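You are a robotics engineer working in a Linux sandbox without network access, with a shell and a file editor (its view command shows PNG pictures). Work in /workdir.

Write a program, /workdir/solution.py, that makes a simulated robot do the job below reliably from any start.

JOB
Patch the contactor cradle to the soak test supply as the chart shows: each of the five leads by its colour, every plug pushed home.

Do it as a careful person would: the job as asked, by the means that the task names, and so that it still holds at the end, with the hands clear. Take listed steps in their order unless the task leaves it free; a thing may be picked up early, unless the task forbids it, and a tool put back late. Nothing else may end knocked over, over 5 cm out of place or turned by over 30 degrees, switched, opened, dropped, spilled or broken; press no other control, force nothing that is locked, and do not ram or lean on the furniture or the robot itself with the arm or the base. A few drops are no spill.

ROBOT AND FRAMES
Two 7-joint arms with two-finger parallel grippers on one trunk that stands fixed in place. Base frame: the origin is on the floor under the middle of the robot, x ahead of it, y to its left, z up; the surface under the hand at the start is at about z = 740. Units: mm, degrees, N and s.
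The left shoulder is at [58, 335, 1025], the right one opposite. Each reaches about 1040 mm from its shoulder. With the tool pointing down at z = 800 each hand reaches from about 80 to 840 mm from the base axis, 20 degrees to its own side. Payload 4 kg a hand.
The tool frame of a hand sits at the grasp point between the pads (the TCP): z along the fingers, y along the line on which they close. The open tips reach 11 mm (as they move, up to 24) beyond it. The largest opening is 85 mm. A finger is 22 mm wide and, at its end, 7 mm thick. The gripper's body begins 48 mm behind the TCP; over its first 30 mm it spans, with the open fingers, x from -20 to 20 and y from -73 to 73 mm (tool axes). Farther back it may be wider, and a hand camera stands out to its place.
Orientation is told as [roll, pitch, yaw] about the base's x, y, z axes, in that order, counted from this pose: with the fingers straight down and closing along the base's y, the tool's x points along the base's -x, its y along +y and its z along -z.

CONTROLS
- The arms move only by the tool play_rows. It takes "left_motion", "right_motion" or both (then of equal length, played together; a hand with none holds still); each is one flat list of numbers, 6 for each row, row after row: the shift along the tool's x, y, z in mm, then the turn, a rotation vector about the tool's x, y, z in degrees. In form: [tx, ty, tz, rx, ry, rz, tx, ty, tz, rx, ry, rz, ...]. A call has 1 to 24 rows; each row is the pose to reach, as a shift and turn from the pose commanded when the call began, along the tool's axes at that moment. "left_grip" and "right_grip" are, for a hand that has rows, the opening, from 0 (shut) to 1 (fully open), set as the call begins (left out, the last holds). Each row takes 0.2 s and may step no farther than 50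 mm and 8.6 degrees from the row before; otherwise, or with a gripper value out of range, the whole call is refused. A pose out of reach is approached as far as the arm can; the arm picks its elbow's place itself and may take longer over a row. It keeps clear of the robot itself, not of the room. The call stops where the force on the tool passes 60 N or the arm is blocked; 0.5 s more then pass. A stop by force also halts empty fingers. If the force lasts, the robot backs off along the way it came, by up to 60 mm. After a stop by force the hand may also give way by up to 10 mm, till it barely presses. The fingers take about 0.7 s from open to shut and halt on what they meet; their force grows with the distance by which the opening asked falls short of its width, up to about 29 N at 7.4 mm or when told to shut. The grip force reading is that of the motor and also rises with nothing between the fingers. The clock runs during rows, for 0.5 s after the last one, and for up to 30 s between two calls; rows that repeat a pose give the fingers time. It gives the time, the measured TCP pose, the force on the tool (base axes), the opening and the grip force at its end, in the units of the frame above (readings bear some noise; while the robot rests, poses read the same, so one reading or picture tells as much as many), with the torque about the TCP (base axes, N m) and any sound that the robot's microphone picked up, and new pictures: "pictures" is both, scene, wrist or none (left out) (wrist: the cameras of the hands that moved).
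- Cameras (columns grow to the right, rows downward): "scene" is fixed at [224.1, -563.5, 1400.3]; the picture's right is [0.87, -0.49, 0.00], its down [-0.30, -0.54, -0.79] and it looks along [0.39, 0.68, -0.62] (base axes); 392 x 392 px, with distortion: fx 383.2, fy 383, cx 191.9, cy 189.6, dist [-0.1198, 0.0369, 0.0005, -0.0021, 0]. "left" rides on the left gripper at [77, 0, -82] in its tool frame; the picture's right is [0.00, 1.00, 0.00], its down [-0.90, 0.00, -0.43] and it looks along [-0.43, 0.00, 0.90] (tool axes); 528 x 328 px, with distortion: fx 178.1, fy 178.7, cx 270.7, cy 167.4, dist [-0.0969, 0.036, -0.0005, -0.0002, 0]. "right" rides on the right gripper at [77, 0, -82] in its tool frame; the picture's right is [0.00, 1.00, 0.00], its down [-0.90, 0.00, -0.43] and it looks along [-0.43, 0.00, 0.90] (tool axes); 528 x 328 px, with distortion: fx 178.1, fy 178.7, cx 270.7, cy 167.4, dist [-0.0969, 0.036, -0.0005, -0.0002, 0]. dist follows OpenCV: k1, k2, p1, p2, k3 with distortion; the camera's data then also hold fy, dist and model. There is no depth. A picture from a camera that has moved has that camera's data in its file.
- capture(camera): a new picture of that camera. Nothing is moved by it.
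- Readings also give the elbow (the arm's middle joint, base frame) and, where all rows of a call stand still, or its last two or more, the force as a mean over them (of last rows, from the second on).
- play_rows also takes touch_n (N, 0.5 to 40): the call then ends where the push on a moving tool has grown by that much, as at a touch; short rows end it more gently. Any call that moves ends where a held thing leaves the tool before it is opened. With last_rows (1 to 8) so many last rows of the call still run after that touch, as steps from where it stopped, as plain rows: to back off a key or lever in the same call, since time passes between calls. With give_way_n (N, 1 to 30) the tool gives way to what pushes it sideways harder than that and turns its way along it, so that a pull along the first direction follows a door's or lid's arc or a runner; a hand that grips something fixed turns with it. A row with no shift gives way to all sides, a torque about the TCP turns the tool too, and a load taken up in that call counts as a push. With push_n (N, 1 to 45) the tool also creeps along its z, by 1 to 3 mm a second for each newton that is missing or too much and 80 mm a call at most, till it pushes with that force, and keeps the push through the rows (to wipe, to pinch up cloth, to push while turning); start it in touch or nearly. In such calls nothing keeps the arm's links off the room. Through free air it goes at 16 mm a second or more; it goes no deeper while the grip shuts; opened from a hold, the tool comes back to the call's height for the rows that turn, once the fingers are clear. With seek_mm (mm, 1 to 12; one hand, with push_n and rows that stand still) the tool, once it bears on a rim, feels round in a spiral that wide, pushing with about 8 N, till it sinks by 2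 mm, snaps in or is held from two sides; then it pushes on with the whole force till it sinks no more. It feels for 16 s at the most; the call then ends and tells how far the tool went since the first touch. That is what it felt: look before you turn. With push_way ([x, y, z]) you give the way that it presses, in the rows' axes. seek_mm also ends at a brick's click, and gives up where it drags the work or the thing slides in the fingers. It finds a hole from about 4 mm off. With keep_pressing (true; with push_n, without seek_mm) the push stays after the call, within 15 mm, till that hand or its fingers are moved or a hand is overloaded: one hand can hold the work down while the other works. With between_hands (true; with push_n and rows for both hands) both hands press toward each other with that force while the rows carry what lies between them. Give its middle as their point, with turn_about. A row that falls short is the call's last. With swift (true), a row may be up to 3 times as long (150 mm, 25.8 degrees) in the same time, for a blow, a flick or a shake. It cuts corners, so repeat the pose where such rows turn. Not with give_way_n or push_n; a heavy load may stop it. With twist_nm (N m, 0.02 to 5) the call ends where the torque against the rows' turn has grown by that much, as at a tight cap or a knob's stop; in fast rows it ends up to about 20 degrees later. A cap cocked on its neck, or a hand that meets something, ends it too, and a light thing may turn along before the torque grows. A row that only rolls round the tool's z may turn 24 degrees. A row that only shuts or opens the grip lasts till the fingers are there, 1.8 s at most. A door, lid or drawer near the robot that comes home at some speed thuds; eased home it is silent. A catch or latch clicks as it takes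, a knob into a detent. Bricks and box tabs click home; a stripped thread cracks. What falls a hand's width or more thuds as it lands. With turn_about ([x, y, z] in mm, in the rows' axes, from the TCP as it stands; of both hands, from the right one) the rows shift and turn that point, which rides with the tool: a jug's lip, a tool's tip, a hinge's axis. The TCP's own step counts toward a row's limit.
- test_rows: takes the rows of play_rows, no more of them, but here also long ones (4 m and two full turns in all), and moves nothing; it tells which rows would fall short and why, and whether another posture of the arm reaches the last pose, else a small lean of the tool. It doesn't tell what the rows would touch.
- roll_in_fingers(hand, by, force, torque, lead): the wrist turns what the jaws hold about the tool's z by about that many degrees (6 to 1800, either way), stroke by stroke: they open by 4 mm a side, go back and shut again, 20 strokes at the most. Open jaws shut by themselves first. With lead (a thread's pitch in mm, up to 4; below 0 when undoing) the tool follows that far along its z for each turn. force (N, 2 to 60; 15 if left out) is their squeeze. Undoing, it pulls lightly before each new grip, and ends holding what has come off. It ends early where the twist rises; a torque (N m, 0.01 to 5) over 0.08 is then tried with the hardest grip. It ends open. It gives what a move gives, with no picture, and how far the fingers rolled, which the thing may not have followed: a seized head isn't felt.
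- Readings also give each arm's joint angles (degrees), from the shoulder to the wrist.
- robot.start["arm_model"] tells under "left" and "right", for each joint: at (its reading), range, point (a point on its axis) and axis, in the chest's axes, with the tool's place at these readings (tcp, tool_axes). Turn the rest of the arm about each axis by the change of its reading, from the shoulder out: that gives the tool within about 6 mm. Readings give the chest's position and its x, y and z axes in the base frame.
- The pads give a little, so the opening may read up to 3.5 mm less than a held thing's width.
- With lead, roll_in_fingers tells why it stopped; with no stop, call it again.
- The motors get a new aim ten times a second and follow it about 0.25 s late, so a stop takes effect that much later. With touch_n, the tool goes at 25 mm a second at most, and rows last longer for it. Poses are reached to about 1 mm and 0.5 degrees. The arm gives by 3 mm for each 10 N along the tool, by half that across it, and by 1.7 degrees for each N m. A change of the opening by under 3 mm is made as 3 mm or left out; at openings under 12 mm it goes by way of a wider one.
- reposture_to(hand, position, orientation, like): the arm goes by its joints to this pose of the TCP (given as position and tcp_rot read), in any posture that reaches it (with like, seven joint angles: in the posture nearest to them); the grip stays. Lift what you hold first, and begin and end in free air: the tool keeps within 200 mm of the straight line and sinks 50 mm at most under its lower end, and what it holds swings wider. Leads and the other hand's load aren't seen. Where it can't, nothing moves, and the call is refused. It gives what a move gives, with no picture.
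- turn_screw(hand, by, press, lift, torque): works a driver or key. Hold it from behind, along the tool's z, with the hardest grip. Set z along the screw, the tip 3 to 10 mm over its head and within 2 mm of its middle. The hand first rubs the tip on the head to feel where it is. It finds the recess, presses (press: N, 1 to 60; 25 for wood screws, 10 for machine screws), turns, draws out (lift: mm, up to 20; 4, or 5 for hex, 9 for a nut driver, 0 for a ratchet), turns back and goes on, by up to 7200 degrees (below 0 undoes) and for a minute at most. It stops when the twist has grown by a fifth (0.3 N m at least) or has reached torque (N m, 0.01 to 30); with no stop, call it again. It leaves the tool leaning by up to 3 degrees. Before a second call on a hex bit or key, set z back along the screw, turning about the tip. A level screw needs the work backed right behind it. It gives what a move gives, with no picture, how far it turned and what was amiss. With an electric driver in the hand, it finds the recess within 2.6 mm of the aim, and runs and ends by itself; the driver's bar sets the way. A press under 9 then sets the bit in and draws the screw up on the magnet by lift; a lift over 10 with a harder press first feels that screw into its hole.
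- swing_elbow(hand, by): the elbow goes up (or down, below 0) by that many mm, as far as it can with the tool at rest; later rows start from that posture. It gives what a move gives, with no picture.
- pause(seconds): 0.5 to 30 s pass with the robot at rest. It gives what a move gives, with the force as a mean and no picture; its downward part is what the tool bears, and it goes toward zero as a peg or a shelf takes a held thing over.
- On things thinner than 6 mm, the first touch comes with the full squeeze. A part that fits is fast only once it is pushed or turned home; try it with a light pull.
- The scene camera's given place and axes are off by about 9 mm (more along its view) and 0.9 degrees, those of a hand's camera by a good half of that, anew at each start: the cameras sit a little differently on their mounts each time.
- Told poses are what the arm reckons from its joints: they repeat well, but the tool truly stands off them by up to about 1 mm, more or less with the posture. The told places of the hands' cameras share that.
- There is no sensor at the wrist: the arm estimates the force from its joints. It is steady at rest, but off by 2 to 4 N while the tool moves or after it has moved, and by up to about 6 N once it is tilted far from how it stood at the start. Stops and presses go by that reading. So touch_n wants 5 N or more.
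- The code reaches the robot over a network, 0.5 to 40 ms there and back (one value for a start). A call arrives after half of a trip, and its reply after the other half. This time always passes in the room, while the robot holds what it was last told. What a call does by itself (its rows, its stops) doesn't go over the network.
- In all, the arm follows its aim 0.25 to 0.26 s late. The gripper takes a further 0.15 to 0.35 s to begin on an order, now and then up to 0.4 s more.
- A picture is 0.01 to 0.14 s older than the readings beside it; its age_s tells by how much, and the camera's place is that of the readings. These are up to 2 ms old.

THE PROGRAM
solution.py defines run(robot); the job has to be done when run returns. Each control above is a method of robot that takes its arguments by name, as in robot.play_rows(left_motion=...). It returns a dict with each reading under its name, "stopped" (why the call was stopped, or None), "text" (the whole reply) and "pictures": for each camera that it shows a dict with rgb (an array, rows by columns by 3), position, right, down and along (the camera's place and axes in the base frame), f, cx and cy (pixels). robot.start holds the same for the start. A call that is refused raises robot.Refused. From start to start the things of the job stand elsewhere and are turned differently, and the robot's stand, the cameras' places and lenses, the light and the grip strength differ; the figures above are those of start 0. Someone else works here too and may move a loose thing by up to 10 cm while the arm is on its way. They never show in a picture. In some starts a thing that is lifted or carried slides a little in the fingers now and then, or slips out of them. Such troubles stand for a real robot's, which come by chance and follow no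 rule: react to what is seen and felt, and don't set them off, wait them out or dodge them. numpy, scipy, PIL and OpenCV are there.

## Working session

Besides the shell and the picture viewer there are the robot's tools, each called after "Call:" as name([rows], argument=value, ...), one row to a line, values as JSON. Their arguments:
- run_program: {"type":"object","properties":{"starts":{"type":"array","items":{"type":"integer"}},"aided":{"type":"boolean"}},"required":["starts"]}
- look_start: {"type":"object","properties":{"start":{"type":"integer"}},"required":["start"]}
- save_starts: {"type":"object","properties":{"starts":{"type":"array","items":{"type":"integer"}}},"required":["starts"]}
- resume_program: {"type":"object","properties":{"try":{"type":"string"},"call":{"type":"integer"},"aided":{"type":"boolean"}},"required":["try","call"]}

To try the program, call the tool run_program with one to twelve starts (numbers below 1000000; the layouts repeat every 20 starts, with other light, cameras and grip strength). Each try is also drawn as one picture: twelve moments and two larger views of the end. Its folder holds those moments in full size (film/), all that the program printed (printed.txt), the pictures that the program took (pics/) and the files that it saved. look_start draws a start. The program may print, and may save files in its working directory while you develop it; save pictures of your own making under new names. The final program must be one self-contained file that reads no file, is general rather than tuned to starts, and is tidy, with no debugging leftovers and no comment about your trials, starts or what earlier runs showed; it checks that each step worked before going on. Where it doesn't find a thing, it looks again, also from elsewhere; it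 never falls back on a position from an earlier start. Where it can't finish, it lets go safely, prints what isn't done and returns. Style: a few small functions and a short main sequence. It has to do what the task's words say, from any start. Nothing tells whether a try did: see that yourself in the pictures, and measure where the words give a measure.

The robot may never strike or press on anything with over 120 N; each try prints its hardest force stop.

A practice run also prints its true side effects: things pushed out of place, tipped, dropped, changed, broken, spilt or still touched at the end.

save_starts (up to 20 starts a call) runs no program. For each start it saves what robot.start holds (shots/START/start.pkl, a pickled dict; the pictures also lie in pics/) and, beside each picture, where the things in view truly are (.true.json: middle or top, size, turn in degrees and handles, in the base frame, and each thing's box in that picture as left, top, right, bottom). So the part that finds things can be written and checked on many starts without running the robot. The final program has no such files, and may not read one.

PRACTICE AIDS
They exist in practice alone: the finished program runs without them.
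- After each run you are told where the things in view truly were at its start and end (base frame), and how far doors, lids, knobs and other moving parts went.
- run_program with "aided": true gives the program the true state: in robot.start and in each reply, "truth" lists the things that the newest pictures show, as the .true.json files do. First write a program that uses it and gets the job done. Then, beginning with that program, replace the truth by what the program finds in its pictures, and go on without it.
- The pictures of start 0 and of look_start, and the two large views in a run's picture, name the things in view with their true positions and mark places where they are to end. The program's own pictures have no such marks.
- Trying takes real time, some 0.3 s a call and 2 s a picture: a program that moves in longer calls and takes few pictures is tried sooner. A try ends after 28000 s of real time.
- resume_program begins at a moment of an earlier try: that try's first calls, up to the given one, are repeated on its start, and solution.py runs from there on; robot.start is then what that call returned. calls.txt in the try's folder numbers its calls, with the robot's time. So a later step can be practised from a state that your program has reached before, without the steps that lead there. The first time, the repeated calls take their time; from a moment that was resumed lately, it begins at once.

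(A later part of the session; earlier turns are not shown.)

View /workdir/v/a.png

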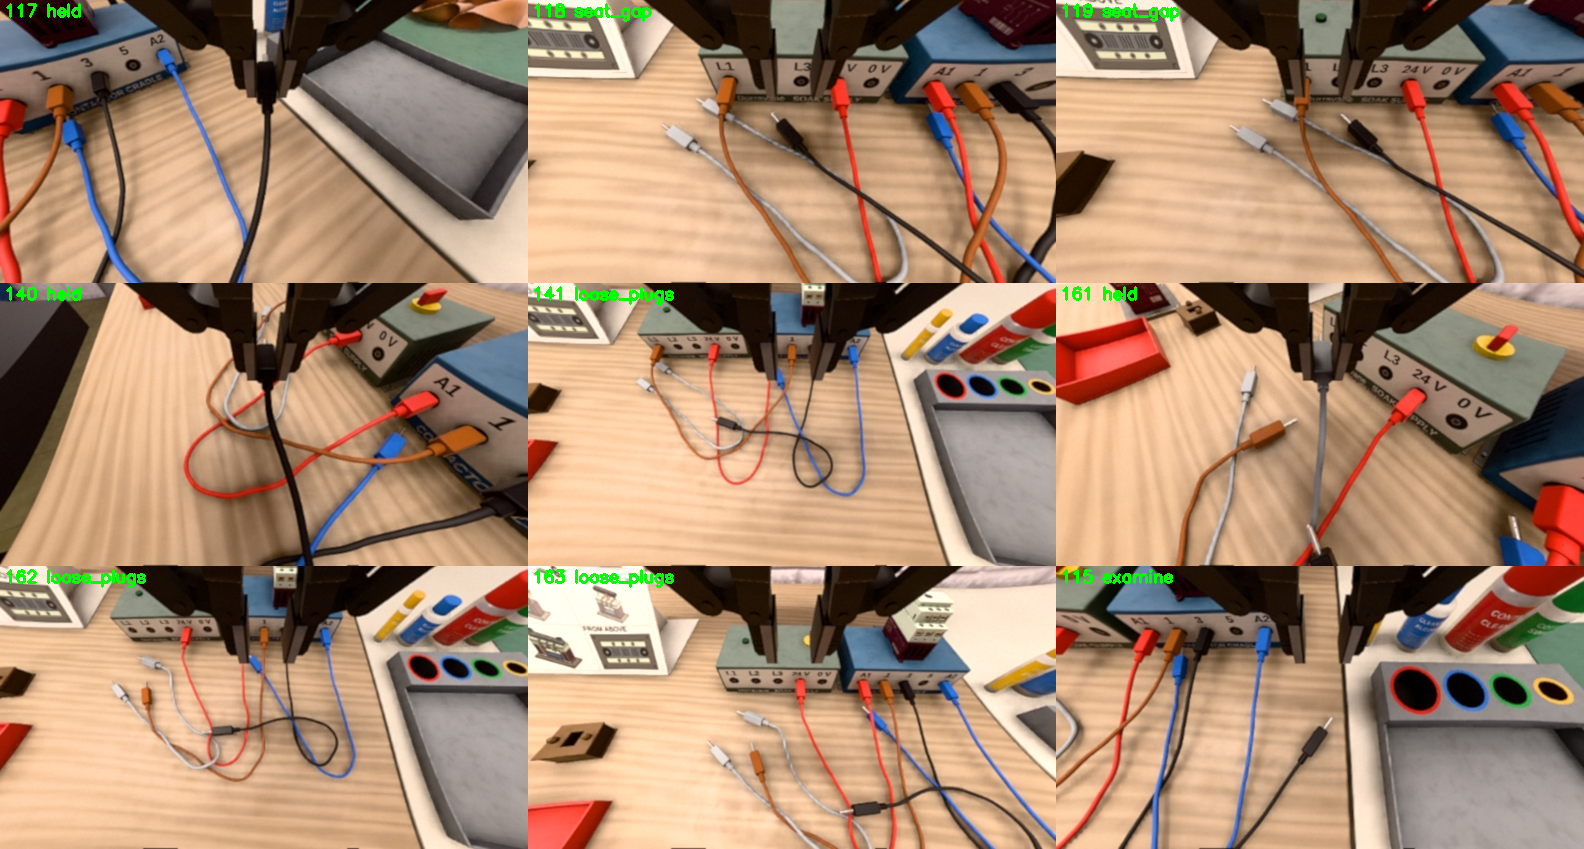

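```bash
cd /workdir && wc -l *.py && sed -n 1,400p main.py
```

```text
   100 aided.py
    27 col.py
   217 core.py
    26 dat.py
    73 debug.py
    24 ex.py
    30 exp1.py
    19 lib.py
   724 main.py
   117 per.py
    16 sheet.py
   797 solution.py
    36 t1.py
    10 t2.py
    13 t3.py
    24 t4.py
    16 t5.py
    29 t6.py
    22 t7.py
    10 t8.py
    11 up.py
  2341 total
"""Patch the contactor cradle to the soak test supply with the five leads.

A tool pose is [x, y, z, roll, pitch, yaw]. A plug is [x, y, z, yaw, pitch]: the middle of its body and the way its
pin points. A socket or a box is [x, y, z, yaw]: the middle of its face and the yaw of a plug in it.
"""
from functools import cached_property
from itertools import product

import cv2
import numpy as np
from scipy.optimize import least_squares
from scipy.spatial.transform import Rotation

# The chart: lead colour -> (supply socket, cradle socket); and the sockets as labelled from left to right.
CHART = {"brown": ("L1", "1"), "red": ("24 V", "A1"), "blue": ("0 V", "A2"), "black": ("L2", "3"), "grey": ("L3", "5")}
LABELS = {"supply": ("L1", "L2", "L3", "24 V", "0 V"), "cradle": ("A1", "1", "3", "5", "A2")}
COLOURS = tuple(CHART)

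BENCH_Z = 740.0
SOCKET_PITCH, SOCKET_HEIGHT, SOCKET_DISC = 36.0, 38.0, 15.5
PLUG_HALF, PLUG_FRONT, PLUG_TIP = 6.5, 15.0, 33.0
TILT, OPENING, SAFE_Z = 12.0, 22.0, 840.0
FINGER_ROW = 200  # the fingers hide the picture from this row on
UP = np.array([0.0, 0.0, 1.0])

# Points on the outline of the gripper and its camera, in the tool frame.
GRIPPER = np.array([(i * x, j * y, z) for i, j in product((-1, 0, 1), repeat=2) for x, y, z in (
    (11, 18, 24), (12, 23, -6), (16, 27, -14), (20, 42, -21), (20, 55, -46), (25, 68, -66), (40, 68, -100))]
    + list(product((60, 105), (-25, 25), (-60, -100))))


class Trouble(Exception):
    """A step did not work."""


def require(condition, complaint):
    if not condition:
        raise Trouble(complaint)


def turn(axes, *angles):
    return Rotation.from_euler(axes, angles[0] if len(angles) == 1 else angles, degrees=True).as_matrix()


def heading(yaw):
    return turn("z", yaw)[:, 0]


def bearing(vector):
    return np.degrees(np.arctan2(vector[1], vector[0]))


def tool_pose(position, yaw, tilt=TILT):
    return np.r_[position, 0.0, -tilt, yaw]


def shifted(pose, shift):
    return np.r_[pose[:3] + shift, pose[3:]]


def tool_axes(pose):
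    return turn("xyz", *pose[3:]) * [-1, 1, -1]


def plug_axes(plug):
    return turn("yz", -plug[4], plug[3])


def ramp(values, low, high):
    return np.clip((values - low) / (high - low), 0, 1)


def grid(*ranges):
    return np.stack(np.meshgrid(*ranges, indexing="ij"), -1)


# ---------------------------------------------------------------- cameras and hands

class View:
    """A picture with its camera model, corrected by the camera's seat on the hand."""

    def __init__(self, picture, mount=np.zeros(6), bench=None):
        self.picture, self.rgb, self.bench = picture, picture["rgb"].astype(np.float32), bench
        axes = np.stack([picture["right"], picture["down"], picture["along"]], 1)
        self.origin = picture["position"] + axes @ mount[:3]
        self.axes = axes @ Rotation.from_rotvec(mount[3:], degrees=True).as_matrix()
        self.matrix = np.array([[picture["f"], 0, picture["cx"]], [0, picture["fy"], picture["cy"]], [0, 0, 1]])
        self.dist = np.asarray(picture["dist"], float)

    def project(self, points):
        local = (np.asarray(points) - self.origin) @ self.axes
        depth = np.maximum(local[..., 2], 1.0)
        x, y = local[..., 0] / depth, local[..., 1] / depth
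        k1, k2, p1, p2, k3 = self.dist
        r = np.minimum(x * x + y * y, 9.0)
        gain = 1 + r * (k1 + r * (k2 + r * k3))
        u = x * gain + 2 * p1 * x * y + p2 * (r + 2 * x * x)
        v = y * gain + p1 * (r + 2 * y * y) + 2 * p2 * x * y
        return np.stack([u, v], -1) * np.diag(self.matrix)[:2] + self.matrix[:2, 2]

    def on_plane(self, pixels, point, normal):
        pixels = np.asarray(pixels, float).reshape(-1, 1, 2)
        flat = cv2.undistortPointsIter(pixels, self.matrix, self.dist, None, None, (3, 30, 1e-6))[:, 0]
        rays = np.c_[flat, np.ones(len(flat))] @ self.axes.T
        return self.origin + rays * ((point - self.origin) @ normal / (rays @ normal))[:, None]

    def sample(self, layers, points):
        """The layers' values where these points show; NaN outside the picture."""
        pixels = self.project(points).astype(np.float32).reshape(len(points), -1, 2)
        values = [cv2.remap(layer, pixels, None, cv2.INTER_LINEAR, borderValue=np.nan) for layer in cv2.split(layers)]
        return np.stack(values, -1).reshape(*np.shape(points)[:-1], -1)

    @cached_property
    def shades(self):
        """How much each pixel looks like each lead's colour, judged against the bench's local shade."""
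        tone = np.log((self.rgb + 6) / (self.bench + 6))
        red, green, blue = cv2.split(tone)
        wood = (abs(red - green - 0.03) < 0.1) & (abs(green - blue - 0.1) < 0.2) & (red > -1.1)
        wood = cv2.erode(wood.astype(np.float32), None)[..., None]
        local = cv2.GaussianBlur(tone * wood, None, 10) / (cv2.GaussianBlur(wood, None, 10)[..., None] + 0.002)
        red, green, blue = cv2.split(tone - local)
        light = np.maximum(red, blue)
        yellowish = ramp(green - blue - 0.8 * (red - green), -0.05, 0.05)
        fringe = np.maximum(cv2.dilate(ramp(blue - red, 0.55, 0.75), None, iterations=2),
                            cv2.dilate(ramp(light, -0.9, -1.0), None))
        shades = {"red": ramp(red - green, 0.2, 0.7) * (1 - yellowish),
                  "brown": ramp(red - blue + 0.6 * np.minimum(red, 0), 0.15, 0.6) * yellowish * ramp(green, 0, -0.12),
                  "blue": ramp(blue - red, 0.5, 1.1), "grey": ramp(blue - red, 0.1, 0.3) * (1 - fringe)}
        shades = {colour: shade * ramp(light, -1.3, -0.9) for colour, shade in shades.items()}
        shades["black"] = np.clip(ramp(light, -0.45, -1.0) - sum(shades.values()), 0, 1)
        return cv2.merge([shades[colour] for colour in COLOURS])


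class Hand:
    """One arm, with what its camera has learnt: its seat, the bench's colour and the boxes' places."""

    def __init__(self, robot, name):
        self.robot, self.name, self.side = robot, name, 1 if name == "left" else -1
        self.reply, self.mount, self.bench, self.boxes = robot.start, np.zeros(6), None, {}
        self.rest = tool_pose([380, 480 * self.side, 1030], 60 * self.side, 0)

    def read(self, what):
        return np.array(self.reply[f"{self.name}_{what}"])

    def unwound(self, pose):
        """The same pose, with its yaw counted the way round that this wrist can turn."""
        return np.r_[pose[:5], self.side * ((self.side * pose[5] + 110) % 360 - 110)]

    @property
    def pose(self):
        return self.unwound(np.r_[self.read("position"), self.read("tcp_rot")])

    @property
    def middle(self):
        return np.mean(list(self.boxes.values()), axis=0)

    def socket(self, label):
        name = next(name for name, labels in LABELS.items() if label in labels)
        return np.r_[box_sockets(self.boxes[name])[LABELS[name].index(label)], self.boxes[name][3]]

    def play(self, poses, opening=None, **options):
        start = self.pose
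        axes = tool_axes(start)
        options[f"{self.name}_motion"] = np.ravel([
            np.r_[(pose - start)[:3] @ axes, Rotation.from_matrix(axes.T @ tool_axes(pose)).as_rotvec(degrees=True)]
            for pose in poses]).tolist()
        if opening is not None:
            options[f"{self.name}_grip"] = opening / 85.0
        self.reply = self.robot.play_rows(**options)
        return not self.reply["stopped"]

    def move(self, goal, step=40.0, **options):
        """Go in a straight line; returns whether the tool got there."""
        start, goal = self.pose, self.unwound(goal)
        count = np.ceil(max(np.linalg.norm((goal - start)[:3]) / step, np.abs(goal - start)[3:].sum() / 8, 1))
        path = np.r_[np.linspace(start, goal, int(count) + 1)[1:], [goal]]
        return (all(self.play(part, **options) for part in np.array_split(path, len(path) // 20 + 1))
                and np.abs(self.pose - goal).max() < 6)

    def shift(self, by, step=40.0, **options):
        """Shift the pose last commanded, whatever load the tool bears."""
        count = int(np.ceil(np.linalg.norm(by) / step))
        return self.play([shifted(self.pose, by * (i + 1) / count) for i in range(count)], **options)

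    def grip(self, opening):
        self.play([self.pose], opening)
        return self.read("width")

    def rise(self, height=SAFE_Z):
        if self.pose[2] < height - 5:
            self.move(shifted(self.pose, UP * (height - self.pose[2])))

    def park(self):
        self.rise(900)
        self.move(self.rest, step=48)

    def unfold(self):
        """Take the posture with the elbow out, in which the wrist can turn freely over the bench."""
        self.move(np.r_[self.rest[0], self.pose[1], self.rest[2] + 30, self.pose[3:]])
        self.reply = self.robot.reposture_to(hand=self.name, position=self.rest[:3].tolist(),
                                             orientation=self.rest[3:].tolist(), like=[-55, 12, -40, 100, 8, 72, 137])

    def look(self, pose=None, **options):
        if pose is not None:
            self.rise(min(SAFE_Z, pose[2]))
            self.move(np.r_[pose[0], self.side * max(self.side * pose[1], -260), pose[2:]], **options)
        return View(self.robot.capture(camera=self.name)["pictures"][self.name], self.mount, self.bench)

    def facing(self, offset, yaw=0.0, tilt=TILT, origin=None):
        """A pose given along the boxes' axes, from the middle of their faces or from a socket."""
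        origin = self.middle if origin is None else origin
        return tool_pose(origin[:3] + turn("z", origin[3]) @ offset, origin[3] + yaw, tilt)


# ---------------------------------------------------------------- finding the sockets

def dark_discs(view):
    """Outlines of the dark ellipses on a light ground."""
    grey = view.rgb.mean(2)
    ground = cv2.morphologyEx(grey, cv2.MORPH_CLOSE, cv2.getStructuringElement(cv2.MORPH_ELLIPSE, (31, 31)))
    fine = cv2.resize(grey / (ground + 1), None, fx=4, fy=4, interpolation=cv2.INTER_CUBIC)
    found = []
    for level in (0.55, 0.45, 0.65):
        for outline in cv2.findContours((fine < level).astype(np.uint8), cv2.RETR_LIST, cv2.CHAIN_APPROX_NONE)[0]:
            if 40 < len(outline) < 500 and cv2.contourArea(outline, True) < -150:
                centre, size, angle = cv2.fitEllipse(outline)
                offsets = (outline[:, 0] - centre) @ turn("z", angle)[:2, :2]
                outline = (outline[:, 0] + 0.5) / 4 - 0.5
                if (np.linalg.norm(offsets / np.maximum(size, 1) * 2, axis=1).std() < 0.05
                        and all(np.linalg.norm(outline.mean(0) - other.mean(0)) > 3 for other in found)):
                    found.append(outline)
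    return found


def disc_centre(view, outline, point, normal):
    """The middle of an outline laid on an upright face, if it has a socket's size there."""
    across = np.cross(UP, normal)
    offset = view.on_plane(outline, point, normal) - point
    (a, b), size, _ = cv2.fitEllipse(np.c_[offset @ across, offset[:, 2]].astype(np.float32))
    return point + a * across + b * UP if np.abs(np.array(size) - SOCKET_DISC).max() < 3 else None


def box_sockets(box):
    return box[:3] + np.outer(np.arange(2, -3, -1) * SOCKET_PITCH, heading(box[3] + 90))


def in_boxes(boxes, points, margin=0.0):
    """Whether the points lie in a box, in the controls on the supply or in the contactor on the cradle."""
    inside = False
    for name, box in boxes.items():
        depth, across, height = np.moveaxis((points - box[:3]) @ turn("z", box[3]), -1, 0)
        for front, half, top in ((0, 106, 33), (15, 30, 125) if name == "cradle" else (25, 90, 60)):
            inside = inside | (depth > front - margin) & (abs(across) < half + margin) & (height < top + margin)
    return inside


def find_boxes(view):
    """Rows of five sockets, told apart by the colour of the box's top."""
    outlines = dark_discs(view)
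    level = UP * (BENCH_Z + SOCKET_HEIGHT)
    points = np.array([view.on_plane(outline.mean(0), level, UP)[0] for outline in outlines])
    boxes = {}
    for left, right in product(points, repeat=2):
        span = left - right
        if span[1] < 100 or abs(np.linalg.norm(span) - 4 * SOCKET_PITCH) > 14:
            continue
        box = np.r_[(left + right) / 2, bearing(span) - 90]
        gaps = np.linalg.norm(np.linspace(left, right, 5)[:, None] - points, axis=2)
        if gaps.min(1).max() < 4 and all(disc_centre(view, outlines[i], points[i], heading(box[3])) is not None
                                         for i in gaps.argmin(1)):
            top = np.linspace(left, right, 40) + 32 * UP + 15 * heading(box[3])
            _, green, blue = np.nanmedian(view.sample(view.rgb, top), axis=0)
            boxes["cradle" if blue > 1.1 * green else "supply"] = box
    return boxes


def search_boxes(hand):
    boxes = {}
    for x, y in ((440, -30), (440, -130), (440, 100), (390, 0), (470, -80), (470, 50), (390, 130), (390, -130)):
        boxes.update(find_boxes(hand.look(tool_pose([x, y, 930], 0, 28), opening=85)))
        if len(boxes) == 2:
            return boxes
    raise Trouble("the sockets were not found")


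def sight_sockets(view, boxes):
    """The free sockets in a view, as (box, index, pixel)."""
    seen = []
    for outline, (name, box) in product(dark_discs(view), boxes.items()):
        centre = disc_centre(view, outline, box[:3], heading(box[3]))
        if centre is not None:
            gaps = np.linalg.norm(box_sockets(box) - centre, axis=1)
            if gaps.min() < 14:
                seen.append((name, gaps.argmin(), view.project(centre)))
    return seen


def finger_midline(view, rgb, pose):
    """A point midway between the fingers, and the column in which it shows."""
    axes, across = tool_axes(pose), np.arange(11, 29, 0.1)
    edges = []
    for side in (1, -1):
        points = pose[:3] + grid([11], side * across, np.arange(12, 20))[0] @ axes.T
        profile = cv2.GaussianBlur(view.sample(rgb, points).mean((1, 2)), (1, 31), 0)[:, 0]
        edges.append(side * across[np.gradient(profile).argmax()])
    point = pose[:3] + axes @ [11, 0, 16]
    return point, view.project(point + axes[:, 1] * np.mean(edges))[0]


def survey(hand, boxes):
    """Fit the boxes' places and the camera's seat to views from several sides; note the bench's colour."""
    hand.boxes = boxes
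    views = [hand.look(hand.facing([-170, hand.side * aside, 90], tilt=0), opening=OPENING) for aside in (85, 60, 35)]
    midpoint, column = finger_midline(views[-1], np.max([view.rgb for view in views], axis=0), hand.pose)
    bench = hand.middle[:3] + grid(np.arange(-260, -130, 4), np.arange(-100, 100, 4), [-SOCKET_HEIGHT])
    hand.bench = np.nanmedian([view.sample(view.rgb, bench) for view in views], axis=(0, 1, 2, 3))
    sights = []
    for back, aside, height, yaw, tilt in ((110, 90, 75, -30, 12), (100, 60, 45, 0, 25), (90, 0, 90, 0, 0),
                                           (100, -60, 45, 0, 25), (110, -90, 75, 30, 12), (80, 0, 62, 0, 12)):
        view = hand.look(hand.facing([-back, hand.side * aside, height], hand.side * yaw, tilt), opening=85)
        sights.append((view.picture, sight_sockets(view, boxes)))

    def unpack(values):
        return values[:6], dict(zip(boxes, values[6:].reshape(-1, 4)))

    def errors(values):
        mount, guess = unpack(values)
        out = [mount / [30, 30, 30, 3, 3, 3], [box[2] - BENCH_Z - SOCKET_HEIGHT for box in guess.values()],
               [2 * (View(views[-1].picture, mount).project(midpoint)[0] - column)]]
        for picture, seen in sights:
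            view = View(picture, mount)
            out += [view.project(box_sockets(guess[name])[index]) - pixel for name, index, pixel in seen]
        return np.concatenate(out)

    require(all(sum(sight[0] == name for _, seen in sights for sight in seen) >= 6 for name in boxes),
            "too few sockets could be measured")
    fit = least_squares(errors, np.r_[np.zeros(6), np.ravel(list(boxes.values()))], loss="soft_l1")
    hand.mount, hand.boxes = unpack(fit.x)


# ---------------------------------------------------------------- finding plugs and cords

def shades_at(views, boxes, points):
    """Each view's lead shades at these points; NaN where the fingers or the boxes hide them."""
    out = []
    for view in views:
        shades = view.sample(view.shades[:FINGER_ROW], points)
        rays = (view.origin - points) / (view.origin - points)[..., 2:]
        for rise in (-5, 25, 60):
            shades[in_boxes(boxes, points + rise * rays)] = np.nan
        out.append(shades)
    return np.array(out)


def plug_template(yaw):
    """Weights, on a 2 mm raster, that favour a plug's body with its cord behind it and nothing around it."""
    along, aside = np.moveaxis(grid(*[np.arange(-46, 47, 2)] * 2) @ turn("z", yaw)[:2, :2], -1, 0)
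    template = 0
    for start, end, inner, outer, weight in ((-13, 13, -9, 5, 1), (-40, -18, -9, 3, 0.4), (21, 45, -9, 9, -0.8),
                                             (-30, 20, 13, 19, -0.8), (-45, -24, 6, 12, -0.4)):
        part = (ramp(along, start - 1, start + 1) * ramp(along, end + 1, end - 1)
                * ramp(abs(aside), inner - 1, inner + 1) * ramp(abs(aside), outer + 1, outer - 1))
        template = template + weight * part / part.sum()
    return template


def find_plugs(views, boxes, colour, centre, reach):
    """The plugs of this colour that lie on the bench around a place, the clearest first."""
    points = grid(*[np.arange(c - r, c + r, 2.0) for c, r in zip(centre, reach)], [BENCH_Z + PLUG_HALF])[:, :, 0]
    seen = shades_at(views, boxes, points)[..., COLOURS.index(colour)]
    shade = (np.nansum(seen, 0) / np.maximum(np.isfinite(seen).sum(0), 1)).astype(np.float32)
    yaws = np.arange(-180, 180, 10)
    scores = np.stack([cv2.filter2D(shade, -1, plug_template(yaw)) for yaw in yaws], -1)
    best, plugs = scores.max(-1), []
    while best.max() > 0.62:
        at = np.unravel_index(best.argmax(), best.shape)
        plugs.append(np.r_[points[at], yaws[scores[at].argmax()], 0])
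        best[(abs((points - points[at]) @ plug_axes(plugs[-1])) < [45, 12, 1]).all(-1)] = 0
    return plugs


def block_cover(view, pixels, plug, start, end, half):
    """How much a square block along the plug's axis covers each pixel."""
    outline = view.project(plug[:3] + list(product((start, end), (-half, half), (-half, half))) @ plug_axes(plug).T)
    outline = outline[cv2.convexHull(outline.astype(np.float32), returnPoints=False)[:, 0]]
    edges = np.roll(outline, -1, 0) - outline
    normals = np.c_[edges[:, 1], -edges[:, 0]] / np.linalg.norm(edges, axis=1)[:, None]
    return ramp((pixels @ normals.T - (outline * normals).sum(1)).max(1), 1.2, -1.2)


def fit_plug(views, colour, guess, spread, front=45):
    """Match a plug's outline to the views. The rows of spread are the ways in which it may differ from the guess."""
    patches = []
    for view in views:
        pixels = grid(np.arange(view.rgb.shape[1]), np.arange(FINGER_ROW)).reshape(-1, 2)
        pixels = pixels[block_cover(view, pixels, guess, -28, front, 12) > 0]
        shades = dict(zip(COLOURS, view.shades[pixels[:, 1], pixels[:, 0]].T))
        clear = 1 - sum(shade for name, shade in shades.items() if name not in (colour, "grey"))
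        patches.append((view, pixels, shades[colour], shades["grey"], np.maximum(clear, 0)))
```

```bash
cd /workdir && sed -n 400,724p main.py
```

```text
    def errors(values):
        plug, out = guess + values @ spread, [values]
        for view, pixels, own, metal, clear in patches:
            body = np.maximum(block_cover(view, pixels, plug, -PLUG_FRONT, PLUG_FRONT, PLUG_HALF),
                              block_cover(view, pixels, plug, -25, -PLUG_FRONT, 3.2))
            pin = block_cover(view, pixels, plug, PLUG_FRONT, PLUG_TIP, 1.5) * (1 - body)
            out += [clear * (body + pin - own)] if colour == "grey" else [clear * (1 - metal) * (body - own),
                                                                          clear * (pin - metal)]
        return np.concatenate(out)

    return guess + least_squares(errors, np.zeros(len(spread)), max_nfev=25).x @ spread


def lead_points(views, boxes, centre):
    """The points around a place at which all views agree on a lead, as rows of x, y, z and the colour's index."""
    heights = BENCH_Z + np.arange(-6, 48, 3)
    points = grid(np.arange(-140, 70, 2) + centre[0], np.arange(-110, 110, 2) + centre[1], heights)
    seen = shades_at(views, boxes, points)
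    solid = np.where(np.isfinite(seen).sum(0) > 1, np.fmin.reduce(seen), 0)
    i, j, colour = np.nonzero(solid[:, :, 2:].max(2) > 0.5)
    weight = solid[i, j, :, colour] ** 3
    return np.c_[points[i, j, 0, :2], weight @ heights / weight.sum(1), colour]


def loose_plugs(hand, colour, count):
    """Look over the bench, from more places if need be, till that many plugs of the colour are found."""
    plugs = []
    for places in (((-150, -60, 0), (-90, 90, 12)), ((-110, 200, 12), (-200, 160, 0)),
                   ((-110, -160, 12), (-220, -120, 0))):
        views = [hand.look(hand.facing([x, y, 170], tilt=tilt), opening=OPENING) for x, y, tilt in places]
        for plug in find_plugs(views, hand.boxes, colour, hand.middle[:2] + [-110, 70], (230, 340)):
            if all(np.linalg.norm((plug - other)[:2]) > 12 for other in plugs):
                plugs.append(plug)
        if len(plugs) >= count:
            break
    return plugs[:count]


def examine(hand, colour, plug):
    """Look closely from three sides; returns the plug as it lies now, and the leads around it."""
    ahead, across, _ = (plug[:3] - hand.middle[:3]) @ turn("z", hand.middle[3])
    views = []
    for dx, dy, height in ((-10, -55, 65), (45, 0, 85), (-10, 55, 65)):
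        x = min(ahead + dx, -40)
        tilt = np.clip(np.degrees(np.arctan2(ahead - x + 80, height + 110)) - 22, 0, 25)
        views.append(hand.look(hand.facing([x, np.clip(across + dy, -300, 360), height], tilt=tilt), opening=OPENING))
    plugs = find_plugs(views, hand.boxes, colour, plug[:2], (80, 80))
    plugs = [other for other in plugs if np.linalg.norm((other - plug)[:2]) < 22]
    require(plugs, "the plug is not where it was seen")
    plug = fit_plug(views, colour, plugs[0], np.diag([5, 5, 0.7, 10, 1.5]))
    return plug, lead_points(views, hand.boxes, plug)


def seat_gap(hand, colour, label):
    """How far the plug in this socket stands out from home; None if there is no plug of this colour."""
    socket = hand.socket(label)
    views = [hand.look(hand.facing([-45, aside, 65], origin=socket, tilt=8), opening=OPENING) for aside in (-22, 22)]
    way = heading(socket[3])
    home = np.r_[socket[:3] - (PLUG_FRONT + 1) * way, socket[3], 0]
    gaps = np.arange(-4, 22)
    rear = home[:3] + grid(-gaps, [0], [0]).reshape(-1, 1, 3) * 0 - np.outer(gaps, way)[:, None] + grid(
        np.arange(-14, -2, 2), (-4.5, 4.5), [0]).reshape(-1, 3) @ plug_axes(home).T
    fill = np.nanmean([view.sample(view.shades, rear)[..., COLOURS.index(colour)] for view in views], axis=(0, 2))
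    if fill.max() < 0.6:
        return None
    guess = shifted(home, -way * max(gaps[fill > 0.85 * fill.max()].max() - 5, 0))
    spread = np.array([np.r_[3 * way, 0, 0], np.r_[0.3 * heading(socket[3] + 90), 0, 0]])
    return (home - fit_plug(views, colour, guess, spread, front=-10))[:3] @ way


# ---------------------------------------------------------------- handling

def hindrance(hand, pose, points, half_width=19):
    """How much is in the fingers' way on going down to this pose; cords flat on the bench count little."""
    if in_boxes(hand.boxes, pose[:3] + GRIPPER @ tool_axes(pose).T, margin=3).any():
        return 1000.0
    tip = pose[:3] + tool_axes(pose) @ [0, 0, 24]
    along, aside, height = ((points[:, :3] - tip) @ turn("z", pose[5])).T
    flare = 0.22 * np.maximum(height, 0)
    under = (along < 13) & (along > -13 - flare) & (abs(aside) < half_width + flare)
    return np.sum(under * (0.05 + ramp(height, -4, 2)))


def grasp_pose(plug, along=0.0, higher=0.0):
    return tool_pose(plug[:3] + plug_axes(plug) @ [along - 7, 0, 21 + higher], plug[3], TILT + plug[4])


def without_lead(points, colour, line):
    """The points that do not belong to the lead running along this line."""
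    near = np.linalg.norm(points[:, None, :2] - line[:, :2], axis=2).min(1) < 11
    return points[~(near & (points[:, 3] == COLOURS.index(colour)))]


def trace_cord(points, colour, plug):
    """Follow a lead from its plug's pin backwards, in steps of 5 mm; rows of x, y, z and yaw."""
    own = points[points[:, 3] == COLOURS.index(colour), :3]
    line = [np.r_[plug[:3] + along * plug_axes(plug)[:, 0], plug[3]] for along in range(20, -26, -5)]
    while len(line) < 32:
        yaws = line[-1][3] + np.arange(-24, 25, 4)
        ahead = line[-1][:3] - np.array([np.outer((5, 10, 15, 20), heading(yaw)) for yaw in yaws])
        support = np.exp(-np.sum((ahead[:, :, None, :2] - own[:, :2]) ** 2, axis=-1) / 8).sum(2)
        best = np.minimum(support, 5).dot((2, 1.5, 1, 1)).argmax()
        if support[best].sum() < 2.5:
            break
        near = np.linalg.norm(own[:, :2] - ahead[best, 0, :2], axis=1) < 5
        line.append(np.r_[ahead[best, 0, :2], np.median(own[near, 2]) if near.any() else line[-1][2], yaws[best]])
    return np.array(line)


def go_down(hand, pose, opening=OPENING):
    """Come down on a pose from above, feeling the way for the last stretch."""
    require(hand.move(shifted(pose, UP * (SAFE_Z + 5 - pose[2])), opening=opening), "the place is out of reach")
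    hand.move(shifted(pose, UP * 45), step=25)
    hand.move(pose, step=5, touch_n=8)
    require(np.abs(hand.pose - pose).max() < 4.5, "something is under the fingers")


def tug(hand, line, others):
    """Take a lead by its cord and draw its plug out to a clearer place."""
    def hold(point):
        return tool_pose([*point[:2], max(point[2] - 2, BENCH_Z + 1.5) + 24], point[3], 0)

    require(len(line) > 12, "the cord was not found")
    index = min(range(12, len(line)), key=lambda i: hindrance(hand, hold(line[i]), others, 15) + 0.15 * i)
    require(hindrance(hand, hold(line[index]), others, 15) < 1000, "the cord is too near the boxes")

    def outcome(drag):
        distance, yaw = drag
        track = np.r_[line[:index], [np.r_[line[index, :3] - heading(yaw) * d, yaw] for d in range(0, distance + 1, 5)]]
        end = track[4 + distance // 5]
        swept = max(hindrance(hand, shifted(hold(point), UP * 8), others, 9) for point in track[index::2])
        return hindrance(hand, grasp_pose(np.r_[end[:2], BENCH_Z + PLUG_HALF, end[3], 0]), others, 24) + (
            0.3 * swept + distance / 25 + abs(yaw - line[index, 3]) / 30)

    distance, yaw = min(product((35, 50, 65, 80), line[index, 3] + np.arange(-60, 61, 20)), key=outcome)
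    go_down(hand, hold(line[index]), opening=15)
    require(1 < hand.grip(0) < 6, "the cord was missed")
    hand.shift(UP * 8)
    hand.move(tool_pose(hand.pose[:3] - distance * heading(yaw), yaw, 0), step=5, touch_n=10)
    hand.shift(UP * -5)
    hand.grip(15)


def take(hand, plug, pose):
    """Grip a plug and lift it; returns the place of its pin's tip in the tool frame."""
    go_down(hand, pose)
    require(abs(hand.grip(0) - 2 * PLUG_HALF) < 1.3, "the fingers did not close on the plug alone")
    along, _, height = (plug[:3] - hand.pose[:3]) @ plug_axes(plug)
    tip = plug_axes(plug) @ [along + PLUG_TIP, 0, height] @ tool_axes(hand.pose)
    # Drawing the plug back first sheds any cord that lies across its pin.
    hand.shift(3 * UP - 35 * heading(plug[3]), step=10)
    hand.rise()
    return tip


def holding(hand):
    return abs(hand.read("width") - 2 * PLUG_HALF) < 2


def push(hand, socket, tip):
    """Push the held plug in from just before a socket; returns how deep its pin is and whether it snapped."""
    way, idle, aim = heading(socket[3]), hand.read("force"), hand.pose[:3]
    depth, snapped = -6.0, False
    for stride in [14] + [4] * 14:
        hand.shift(stride * way, step=2)
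        aim = aim + stride * way
        before, depth = depth, (hand.pose[:3] + tool_axes(hand.pose) @ tip - socket[:3]) @ way
        force = (idle - hand.read("force")) @ way
        limit = 10 if depth < 4 else 20 if snapped else 45
        if hand.reply["stopped"] or depth > 22 or (force > limit and depth - before < 1.5):
            break
        snapped = snapped or "snap" in hand.reply["text"]
    if not hand.reply["stopped"]:
        hand.shift(hand.pose[:3] - aim, step=8)
    return depth, snapped


def insert(hand, label, tip):
    """Bring the held plug to its socket and push it home, feeling for the hole if the pin meets the rim."""
    socket = hand.socket(label)
    axes = tool_axes(hand.facing([0, 0, 0], origin=socket))

    def before(gap, aside=0.0, above=0.0):
        return shifted(hand.facing([-gap, aside, above], origin=socket), -axes @ tip)

    require(hand.move(before(50, 0, 35), step=15), "the plug could not be carried to its socket")
    hand.move(before(10, 0, 14), step=15)
    for aside, above in ((0, 0), (0, 2.5), (0, -2.5), (2.3, 0), (-2.3, 0), (0, 5), (0, -5)):
        hand.move(before(7, aside, above), step=8)
        hand.move(before(6, aside, above))
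        require(holding(hand), "the plug slipped out")
        depth, snapped = push(hand, socket, tip)
        if depth > 4:
            require(snapped or depth > 13, "the plug jammed")
            return
    raise Trouble("the hole was not found")


def put_back(hand, pose):
    """Lay a held plug down where it was taken."""
    if holding(hand):
        hand.shift(-35 * heading(hand.pose[5]), step=10)
        hand.rise()
        pose = shifted(pose, -20 * heading(pose[5]))
        if hand.move(shifted(pose, UP * (SAFE_Z - pose[2])), step=15):
            hand.move(shifted(pose, UP * 45), step=15)
        hand.move(shifted(hand.pose, UP * (pose[2] + 2 - hand.pose[2])), step=5, touch_n=6)


def plug_in(hand, plug, pose, label):
    tip = take(hand, plug, pose)
    try:
        insert(hand, label, tip)
    except Trouble:
        put_back(hand, pose)
        raise
    hand.grip(OPENING)
    hand.shift(45 * UP - 10 * heading(hand.pose[5]), step=15)


# ---------------------------------------------------------------- the job

def strain(hand, place):
    """How awkward it is for a hand to hold a plug at this place: mostly the stretch of its arm."""
    pose = hand.unwound(tool_pose(place[:3] + 20 * UP, place[3]))
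    wrist = pose[:3] - 310 * tool_axes(pose)[:, 2]
    return np.linalg.norm(wrist - [58, 335 * hand.side, 1025]) + 8 * max(-hand.side * pose[5] - 35, 0)


class Job:
    def __init__(self, robot):
        self.hands = [Hand(robot, "left"), Hand(robot, "right")]
        self.hand = self.hands[1]
        self.gaps = {label: None for labels in CHART.values() for label in labels}

    def prepare(self):
        for hand in self.hands:
            hand.unfold()
        boxes = search_boxes(self.hand)
        for hand in reversed(self.hands):
            survey(self.use(hand), boxes)

    def use(self, hand):
        if hand is not self.hand:
            self.hand.park()
            self.hand = hand
        return hand

    def best_hand(self, *places):
        """The hand that reaches these places best, with a leaning to the one at work."""
        return self.use(min(self.hands, key=lambda hand: max(520, *(strain(hand, place) for place in places))
                            - 20 * (hand is self.hand)))

    def inspect(self, colour, label):
        if strain(self.hand, self.hand.socket(label)) > 660:
            self.best_hand(self.hand.socket(label))
        self.gaps[label] = seat_gap(self.hand, colour, label)

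    def missing(self, colour):
        return [label for label in CHART[colour] if self.gaps[label] is None or self.gaps[label] > 2.5]

    def next_plug(self, colour):
        """A plug and its socket: the left plug goes to the left box, and first the one that leaves its mate."""
        labels = self.missing(colour)
        for label in labels:
            if self.gaps[label] is not None:
                socket = self.hand.socket(label)
                return np.r_[socket[:3] - (PLUG_FRONT + 1 + self.gaps[label]) * heading(socket[3]), socket[3], 0], label
        plugs = sorted(loose_plugs(self.hand, colour, len(labels)), key=lambda plug: -plug[1])
        require(plugs, "no loose plug was found")
        pairs = list(zip(plugs, sorted(labels, key=lambda label: -self.hand.socket(label)[1])))
        if len(pairs) == 2:
            outward = [(self.hand.socket(label) - plug[:4])[1] * side for (plug, label), side in zip(pairs, (1, -1))]
            pairs = [pairs[int(np.argmin([abs(way) + 1000 * (way < -25) for way in outward]))]]
        return pairs[0]

    def advance(self, colour, tolerance):
        """Seat one plug of a lead, or draw it clear if more than the tolerance is in the fingers' way."""
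        plug, label = self.next_plug(colour)
        hand = self.best_hand(plug, self.hand.socket(label))
        pose = grasp_pose(plug)
        if self.gaps[label] is None:
            plug, points = examine(hand, colour, plug)
            line = trace_cord(points, colour, plug)
            others = without_lead(points, colour, line)
            cost, pose = min(((hindrance(hand, pose, others) + 0.3 * abs(along) + 0.5 * higher, pose)
                              for along, higher in product((0, 3, -3, -6), (0, 3))
                              for pose in [grasp_pose(plug, along, higher)]), key=lambda choice: choice[0])
            if cost > tolerance:
                return tug(hand, line, others)
        self.gaps[label] = None
        plug_in(hand, plug, pose, label)
        self.inspect(colour, label)

    def patch(self, colour):
        for attempt in range(7):
            if not self.missing(colour):
                return
            try:
                self.advance(colour, tolerance=8 + 3 * attempt)
            except Trouble as trouble:
                print(f"{colour} lead: {trouble}")
                self.hand.grip(OPENING)
            self.hand.rise()


def run(robot):
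    job = Job(robot)
    try:
        job.prepare()
        for _ in range(3):
            for colour in CHART:
                job.patch(colour)
            for label, colour in sorted(((label, colour) for colour in CHART for label in CHART[colour]),
                                        key=lambda pair: -job.hand.side * job.hand.socket(pair[0])[1]):
                job.inspect(colour, label)
            if not any(job.missing(colour) for colour in CHART):
                break
    except (Trouble, robot.Refused) as trouble:
        print(f"Stopped: {trouble}")
    job.hand.park()
    for colour in CHART:
        for label in job.missing(colour):
            print(f"Not done: the {colour} lead is not home in socket {label}.")
```

```bash
cd /workdir && cat debug.py && cat dat.py && cat show.sh && cat sheet.py && cat ex.py && ls runs
```

```text
# ======================= development logging =======================
import builtins, pickle, sys, time, traceback
np.set_printoptions(precision=1, suppress=True, linewidth=220)
_OUT = open('log.txt', 'w'); _LOG = []; _STACK = []; _S = dict(clock=0, truth=None, calls=0)
def print(*a): builtins.print(f"! {_S['clock']:.0f}s", *a, file=_OUT, flush=True)
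def _say(*a): builtins.print(*a, file=_OUT, flush=True)
def _tplugs():
    for t in _S['truth'] or []:
        if t['name'].endswith(' plug'): yield t
class _Proxy:
    def __init__(s, r): s.r = r; s.start = r.start; s.Refused = r.Refused
    def __getattr__(s, n):
        def call(**k):
            rep = getattr(s.r, n)(**k); _S['calls'] += 1
            _S['clock'] = rep.get('clock', _S['clock'])
            if n == 'capture': _S['truth'] = rep.get('truth'); _S['pic'] = rep['pictures'][k['camera']]
            return rep
        return call
_play = Hand.play
def _play2(h, poses, opening=None, **o):
    ok = _play(h, poses, opening, **o); r = h.reply
    heard = [l for l in r['text'].split('\n') if l.startswith('heard')]
    _say(f"  {_S['calls']} {h.name[0]} {r['clock']:.0f}s {_STACK[-1] if _STACK else ''}", poses[-1], 'e', (h.pose - poses[-1]), 'F', h.read('force'), 'w', h.read('width'), (r['stopped'] or '')[:60], *heard)
    if heard and not (_STACK[-1] == 'push' and heard == ['heard: snap']): _say('H', _S['calls'], _STACK[-1], *heard)
    if r['stopped']: _say('S', _S['calls'], _STACK[-1], r['stopped'][:70], h.read('force'))
    return ok
Hand.play = _play2
_look = Hand.look
def _look2(h, *a, **k):
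    v = _look(h, *a, **k)
    _LOG.append(dict(tag=_STACK[-1] if _STACK else '', hand=h.name, pic=v.picture, truth=_S['truth'], mount=h.mount, bench=h.bench, pose=h.pose, width=h.read('width'), boxes=h.boxes, call=_S['calls']))
    return v
Hand.look = _look2
def _near(p, colour=None):
    c = [t for t in _tplugs() if colour is None or t['name'].startswith(colour)]
    if not c: return ''
    t = min(c, key=lambda t: np.linalg.norm(t['centre'] - p[:3]))
    return f"true-fit {(np.array(t['centre']) - 4 * heading(p[3]) - p[:3]) @ turn('z', p[3])} tilt {t['tilt']}"
def _wrap(name, show=None, owner=None):
    f = getattr(owner, name) if owner else globals()[name]
    def g(*a, **k):
        _STACK.append(name)
        try: out = f(*a, **k)
        finally: _STACK.pop()
        if show: _say(show(out, *a, **k))
        return out
    if owner: setattr(owner, name, g)
    else: globals()[name] = g
def _held(h, tip):
    if not _S['truth']: return ''
    _STACK.append('held'); h.look(); _STACK.pop()
    P = h.pose; R = tool_axes(P)
    for t in _tplugs():
        if np.linalg.norm(t['centre'] - P[:3]) < 45:
            e = np.radians(t['tilt'] - 90); ax = heading(P[5]) * np.cos(e) + UP * np.sin(e)
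            return f"tip err {(t['centre'] + 29 * ax - P[:3] - R @ tip) @ turn('z', P[5])} tilt {t['tilt']}"
    return 'held nothing'
_wrap('survey', lambda o, h, b: f"V {h.name} {h.mount} {[v for v in h.boxes.values()]} {h.bench}")
_wrap('search_boxes'); _wrap('loose_plugs'); _wrap('go_down'); _wrap('put_back'); _wrap('insert'); _wrap('plug_in')
_wrap('examine', lambda o, h, c, p: f"E {c} {h.name[0]} pic {len(_LOG) - 3} call {_S['calls']} {o[0]} {_near(o[0], c)}")
_wrap('tug', lambda o, h, l, p: f"T tug done {_S['calls']}")
_wrap('take', lambda o, h, p, pose: f"G along/up {((pose[:3] - p[:3]) @ plug_axes(p))[[0, 2]] + [7, -21]} strain {strain(h, p):.0f} {_held(h, o)}")
_wrap('push', lambda o, h, s, tip: f"P depth {o[0]:.1f} {o[1]} off {(h.pose[:3] + tool_axes(h.pose) @ tip - s[:3])[1:]} strain {strain(h, s):.0f}")
_wrap('seat_gap', lambda o, h, c, l: f"C {c} {l} {h.name[0]} {o if o is None else round(o, 1)} " + _near(np.r_[h.socket(l)[:3] - 16 * heading(h.socket(l)[3]), h.socket(l)[3]], c)[9:])
_wrap('park', None, Hand); _wrap('unfold', None, Hand); _wrap('patch', None, Job)
_run = run
def run(robot):
    try: _run(_Proxy(robot))
    except Exception: _say('! CRASH', traceback.format_exc()); raise
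    finally:
        _say('END', _S['clock'], 'cpu', round(time.process_time())); pickle.dump(_LOG, open('log.pkl', 'wb'))
import pickle,glob,json,numpy as np,cv2
from main import *
import main
from PIL import Image
np.set_printoptions(precision=2,suppress=True,linewidth=200)
def log(run): return pickle.load(open(glob.glob(f'runs/{run}')[0]+'/log.pkl','rb'))
def V(e): return View(e['pic'],e['mount'],e['bench'])
def tplugs(e):
    for t in e['truth'] or []:
        if t['name'].endswith(' plug'):
            el=np.radians(t['tilt']-90); ax=heading(t['yaw']+90)*np.cos(el)+UP*np.sin(el)
            yield t['name'].split()[0],np.array(t['centre'])-4*ax,t['yaw']+90,t['tilt']-90
PAL=np.array([[170,90,20],[255,0,0],[0,80,255],[0,0,0],[0,200,120]],np.float32)
def paint(s): return np.clip(255*(1-s.sum(-1,keepdims=True)).clip(0,1)+s@PAL,0,255).astype(np.uint8)
class Replay(Hand):
    """A hand that replays logged pictures."""
    def __init__(s,L,i):
        s.L,s.i=L,i; e=L[i]; s.name=e['hand']; s.side=1 if s.name=='left' else -1
        s.mount,s.bench,s.boxes=e['mount'],e['bench'],e['boxes']; s.views=[]
    def look(s,*a,**k):
        s.e=s.L[s.i]; s.i+=1; v=View(s.e['pic'],s.mount,s.bench); s.views.append(v); return v
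    @property
    def pose(s): return s.e['pose']
def save(ims,cols):
    while len(ims)%cols: ims.append(ims[0]*0)
    Image.fromarray(np.vstack([np.hstack(ims[i:i+cols]) for i in range(0,len(ims),cols)]).astype(np.uint8)).save('v/a.png')
# show.sh RUN [pattern]
grep -E "^(${2:-[A-Z!]})" $1/log.txt | sed 's/\[ */[/g; s/ *\]/]/g; s/  */ /g; s/array//g' | awk '/^(E|V|END)/{printf "\n"} {printf "%s | ", $0} END{print ""}' | cut -c1-${3:-420}
import sys,pickle,cv2,numpy as np
from PIL import Image
# sheet.py run scale cols selector...   selector: tag or index or a-b
L=pickle.load(open(sys.argv[1]+'/log.pkl','rb')); s=float(sys.argv[2]); cols=int(sys.argv[3])
idx=[]
for a in sys.argv[4:]:
    if a[0].isdigit():
        r=[int(x) for x in a.split('-')]; idx+=range(r[0],min(r[-1]+1,len(L)))
    else: idx+=[i for i,e in enumerate(L) if e['tag']==a]
ims=[]
for i in idx:
    im=cv2.resize(L[i]['pic']['rgb'],None,fx=s,fy=s,interpolation=cv2.INTER_CUBIC)[::-1,::-1].copy()
    im=im[int(45*s):].copy()
    cv2.putText(im,f"{i} {L[i]['tag']}",(4,16),0,0.55,(0,255,0),2); ims.append(im)
while len(ims)%cols: ims.append(ims[0]*0)
Image.fromarray(np.vstack([np.hstack(ims[i:i+cols]) for i in range(0,len(ims),cols)])).save('v/a.png')
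# ex.py run colour:pic ... -> examine views, top-down
from dat import *
import sys
L=log(sys.argv[1]); ims=[]
for a in sys.argv[2:]:
    c,i=a.split(':')[:2]; i=int(i); vs=[V(e) for e in L[i:i+3]]; boxes=L[i]['boxes']
    P=L[i]['pose'][:3]/2+L[i+2]['pose'][:3]/2+[10,0,0]
    F=find_plugs(vs,boxes,c,P[:2],(80,80)); F.sort(key=lambda p:np.linalg.norm((p-np.r_[P,0,0])[:2]))
    plug=fit_plug(vs,c,F[0],np.diag([5,5,0.7,10,1.5])) if F else np.r_[P,0,0]
    pts=lead_points(vs,boxes,plug)
    G=grid(plug[0]+np.arange(70,-140,-.5),plug[1]+np.arange(105,-105,-.5),[748.])[:,:,0]
    im=np.nan_to_num(vs[1].sample(vs[1].rgb,G)).clip(0,255).astype(np.uint8).copy(); b=np.full_like(im,255)
    px=lambda p:(int((G[0,0,1]-p[1])*2),int((G[0,0,0]-p[0])*2))
    for p in pts[np.argsort(pts[:,2])]:
        cv2.circle(b,px(p),2 if p[2]>745 else 1,PAL[int(p[3])].tolist(),-1)
    if F:
        line=trace_cord(pts,c,plug); others=without_lead(pts,c,line); h=Replay(L,i)
        for p in line: cv2.circle(b,px(p),2,(255,0,255),-1)
        costs=[hindrance(h,grasp_pose(plug,al,hi),others) for al,hi in product((0,3,-3,-6),(0,3))]
        q=grasp_pose(plug); tip=q[:3]+tool_axes(q)@[0,0,24]
        for m in (im,b): cv2.polylines(m,[np.array([px(tip+turn('z',plug[3])@[x,y,0]) for x,y in((-13,-19),(13,-19),(13,19),(-13,19))])],True,(255,200,0),1)
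        print(a,plug.round(1),np.round(costs,1))
    cv2.putText(im,a,(4,16),0,0.55,(0,255,0),2); ims+=[im,b]
save(ims,4)
002_start0
003_start0
004_start0
005_start0
006_start0
007_start0
008_start0
008_start13
008_start16
008_start5
009_start3
009_start5
009_start8
010_start0
010_start13
```

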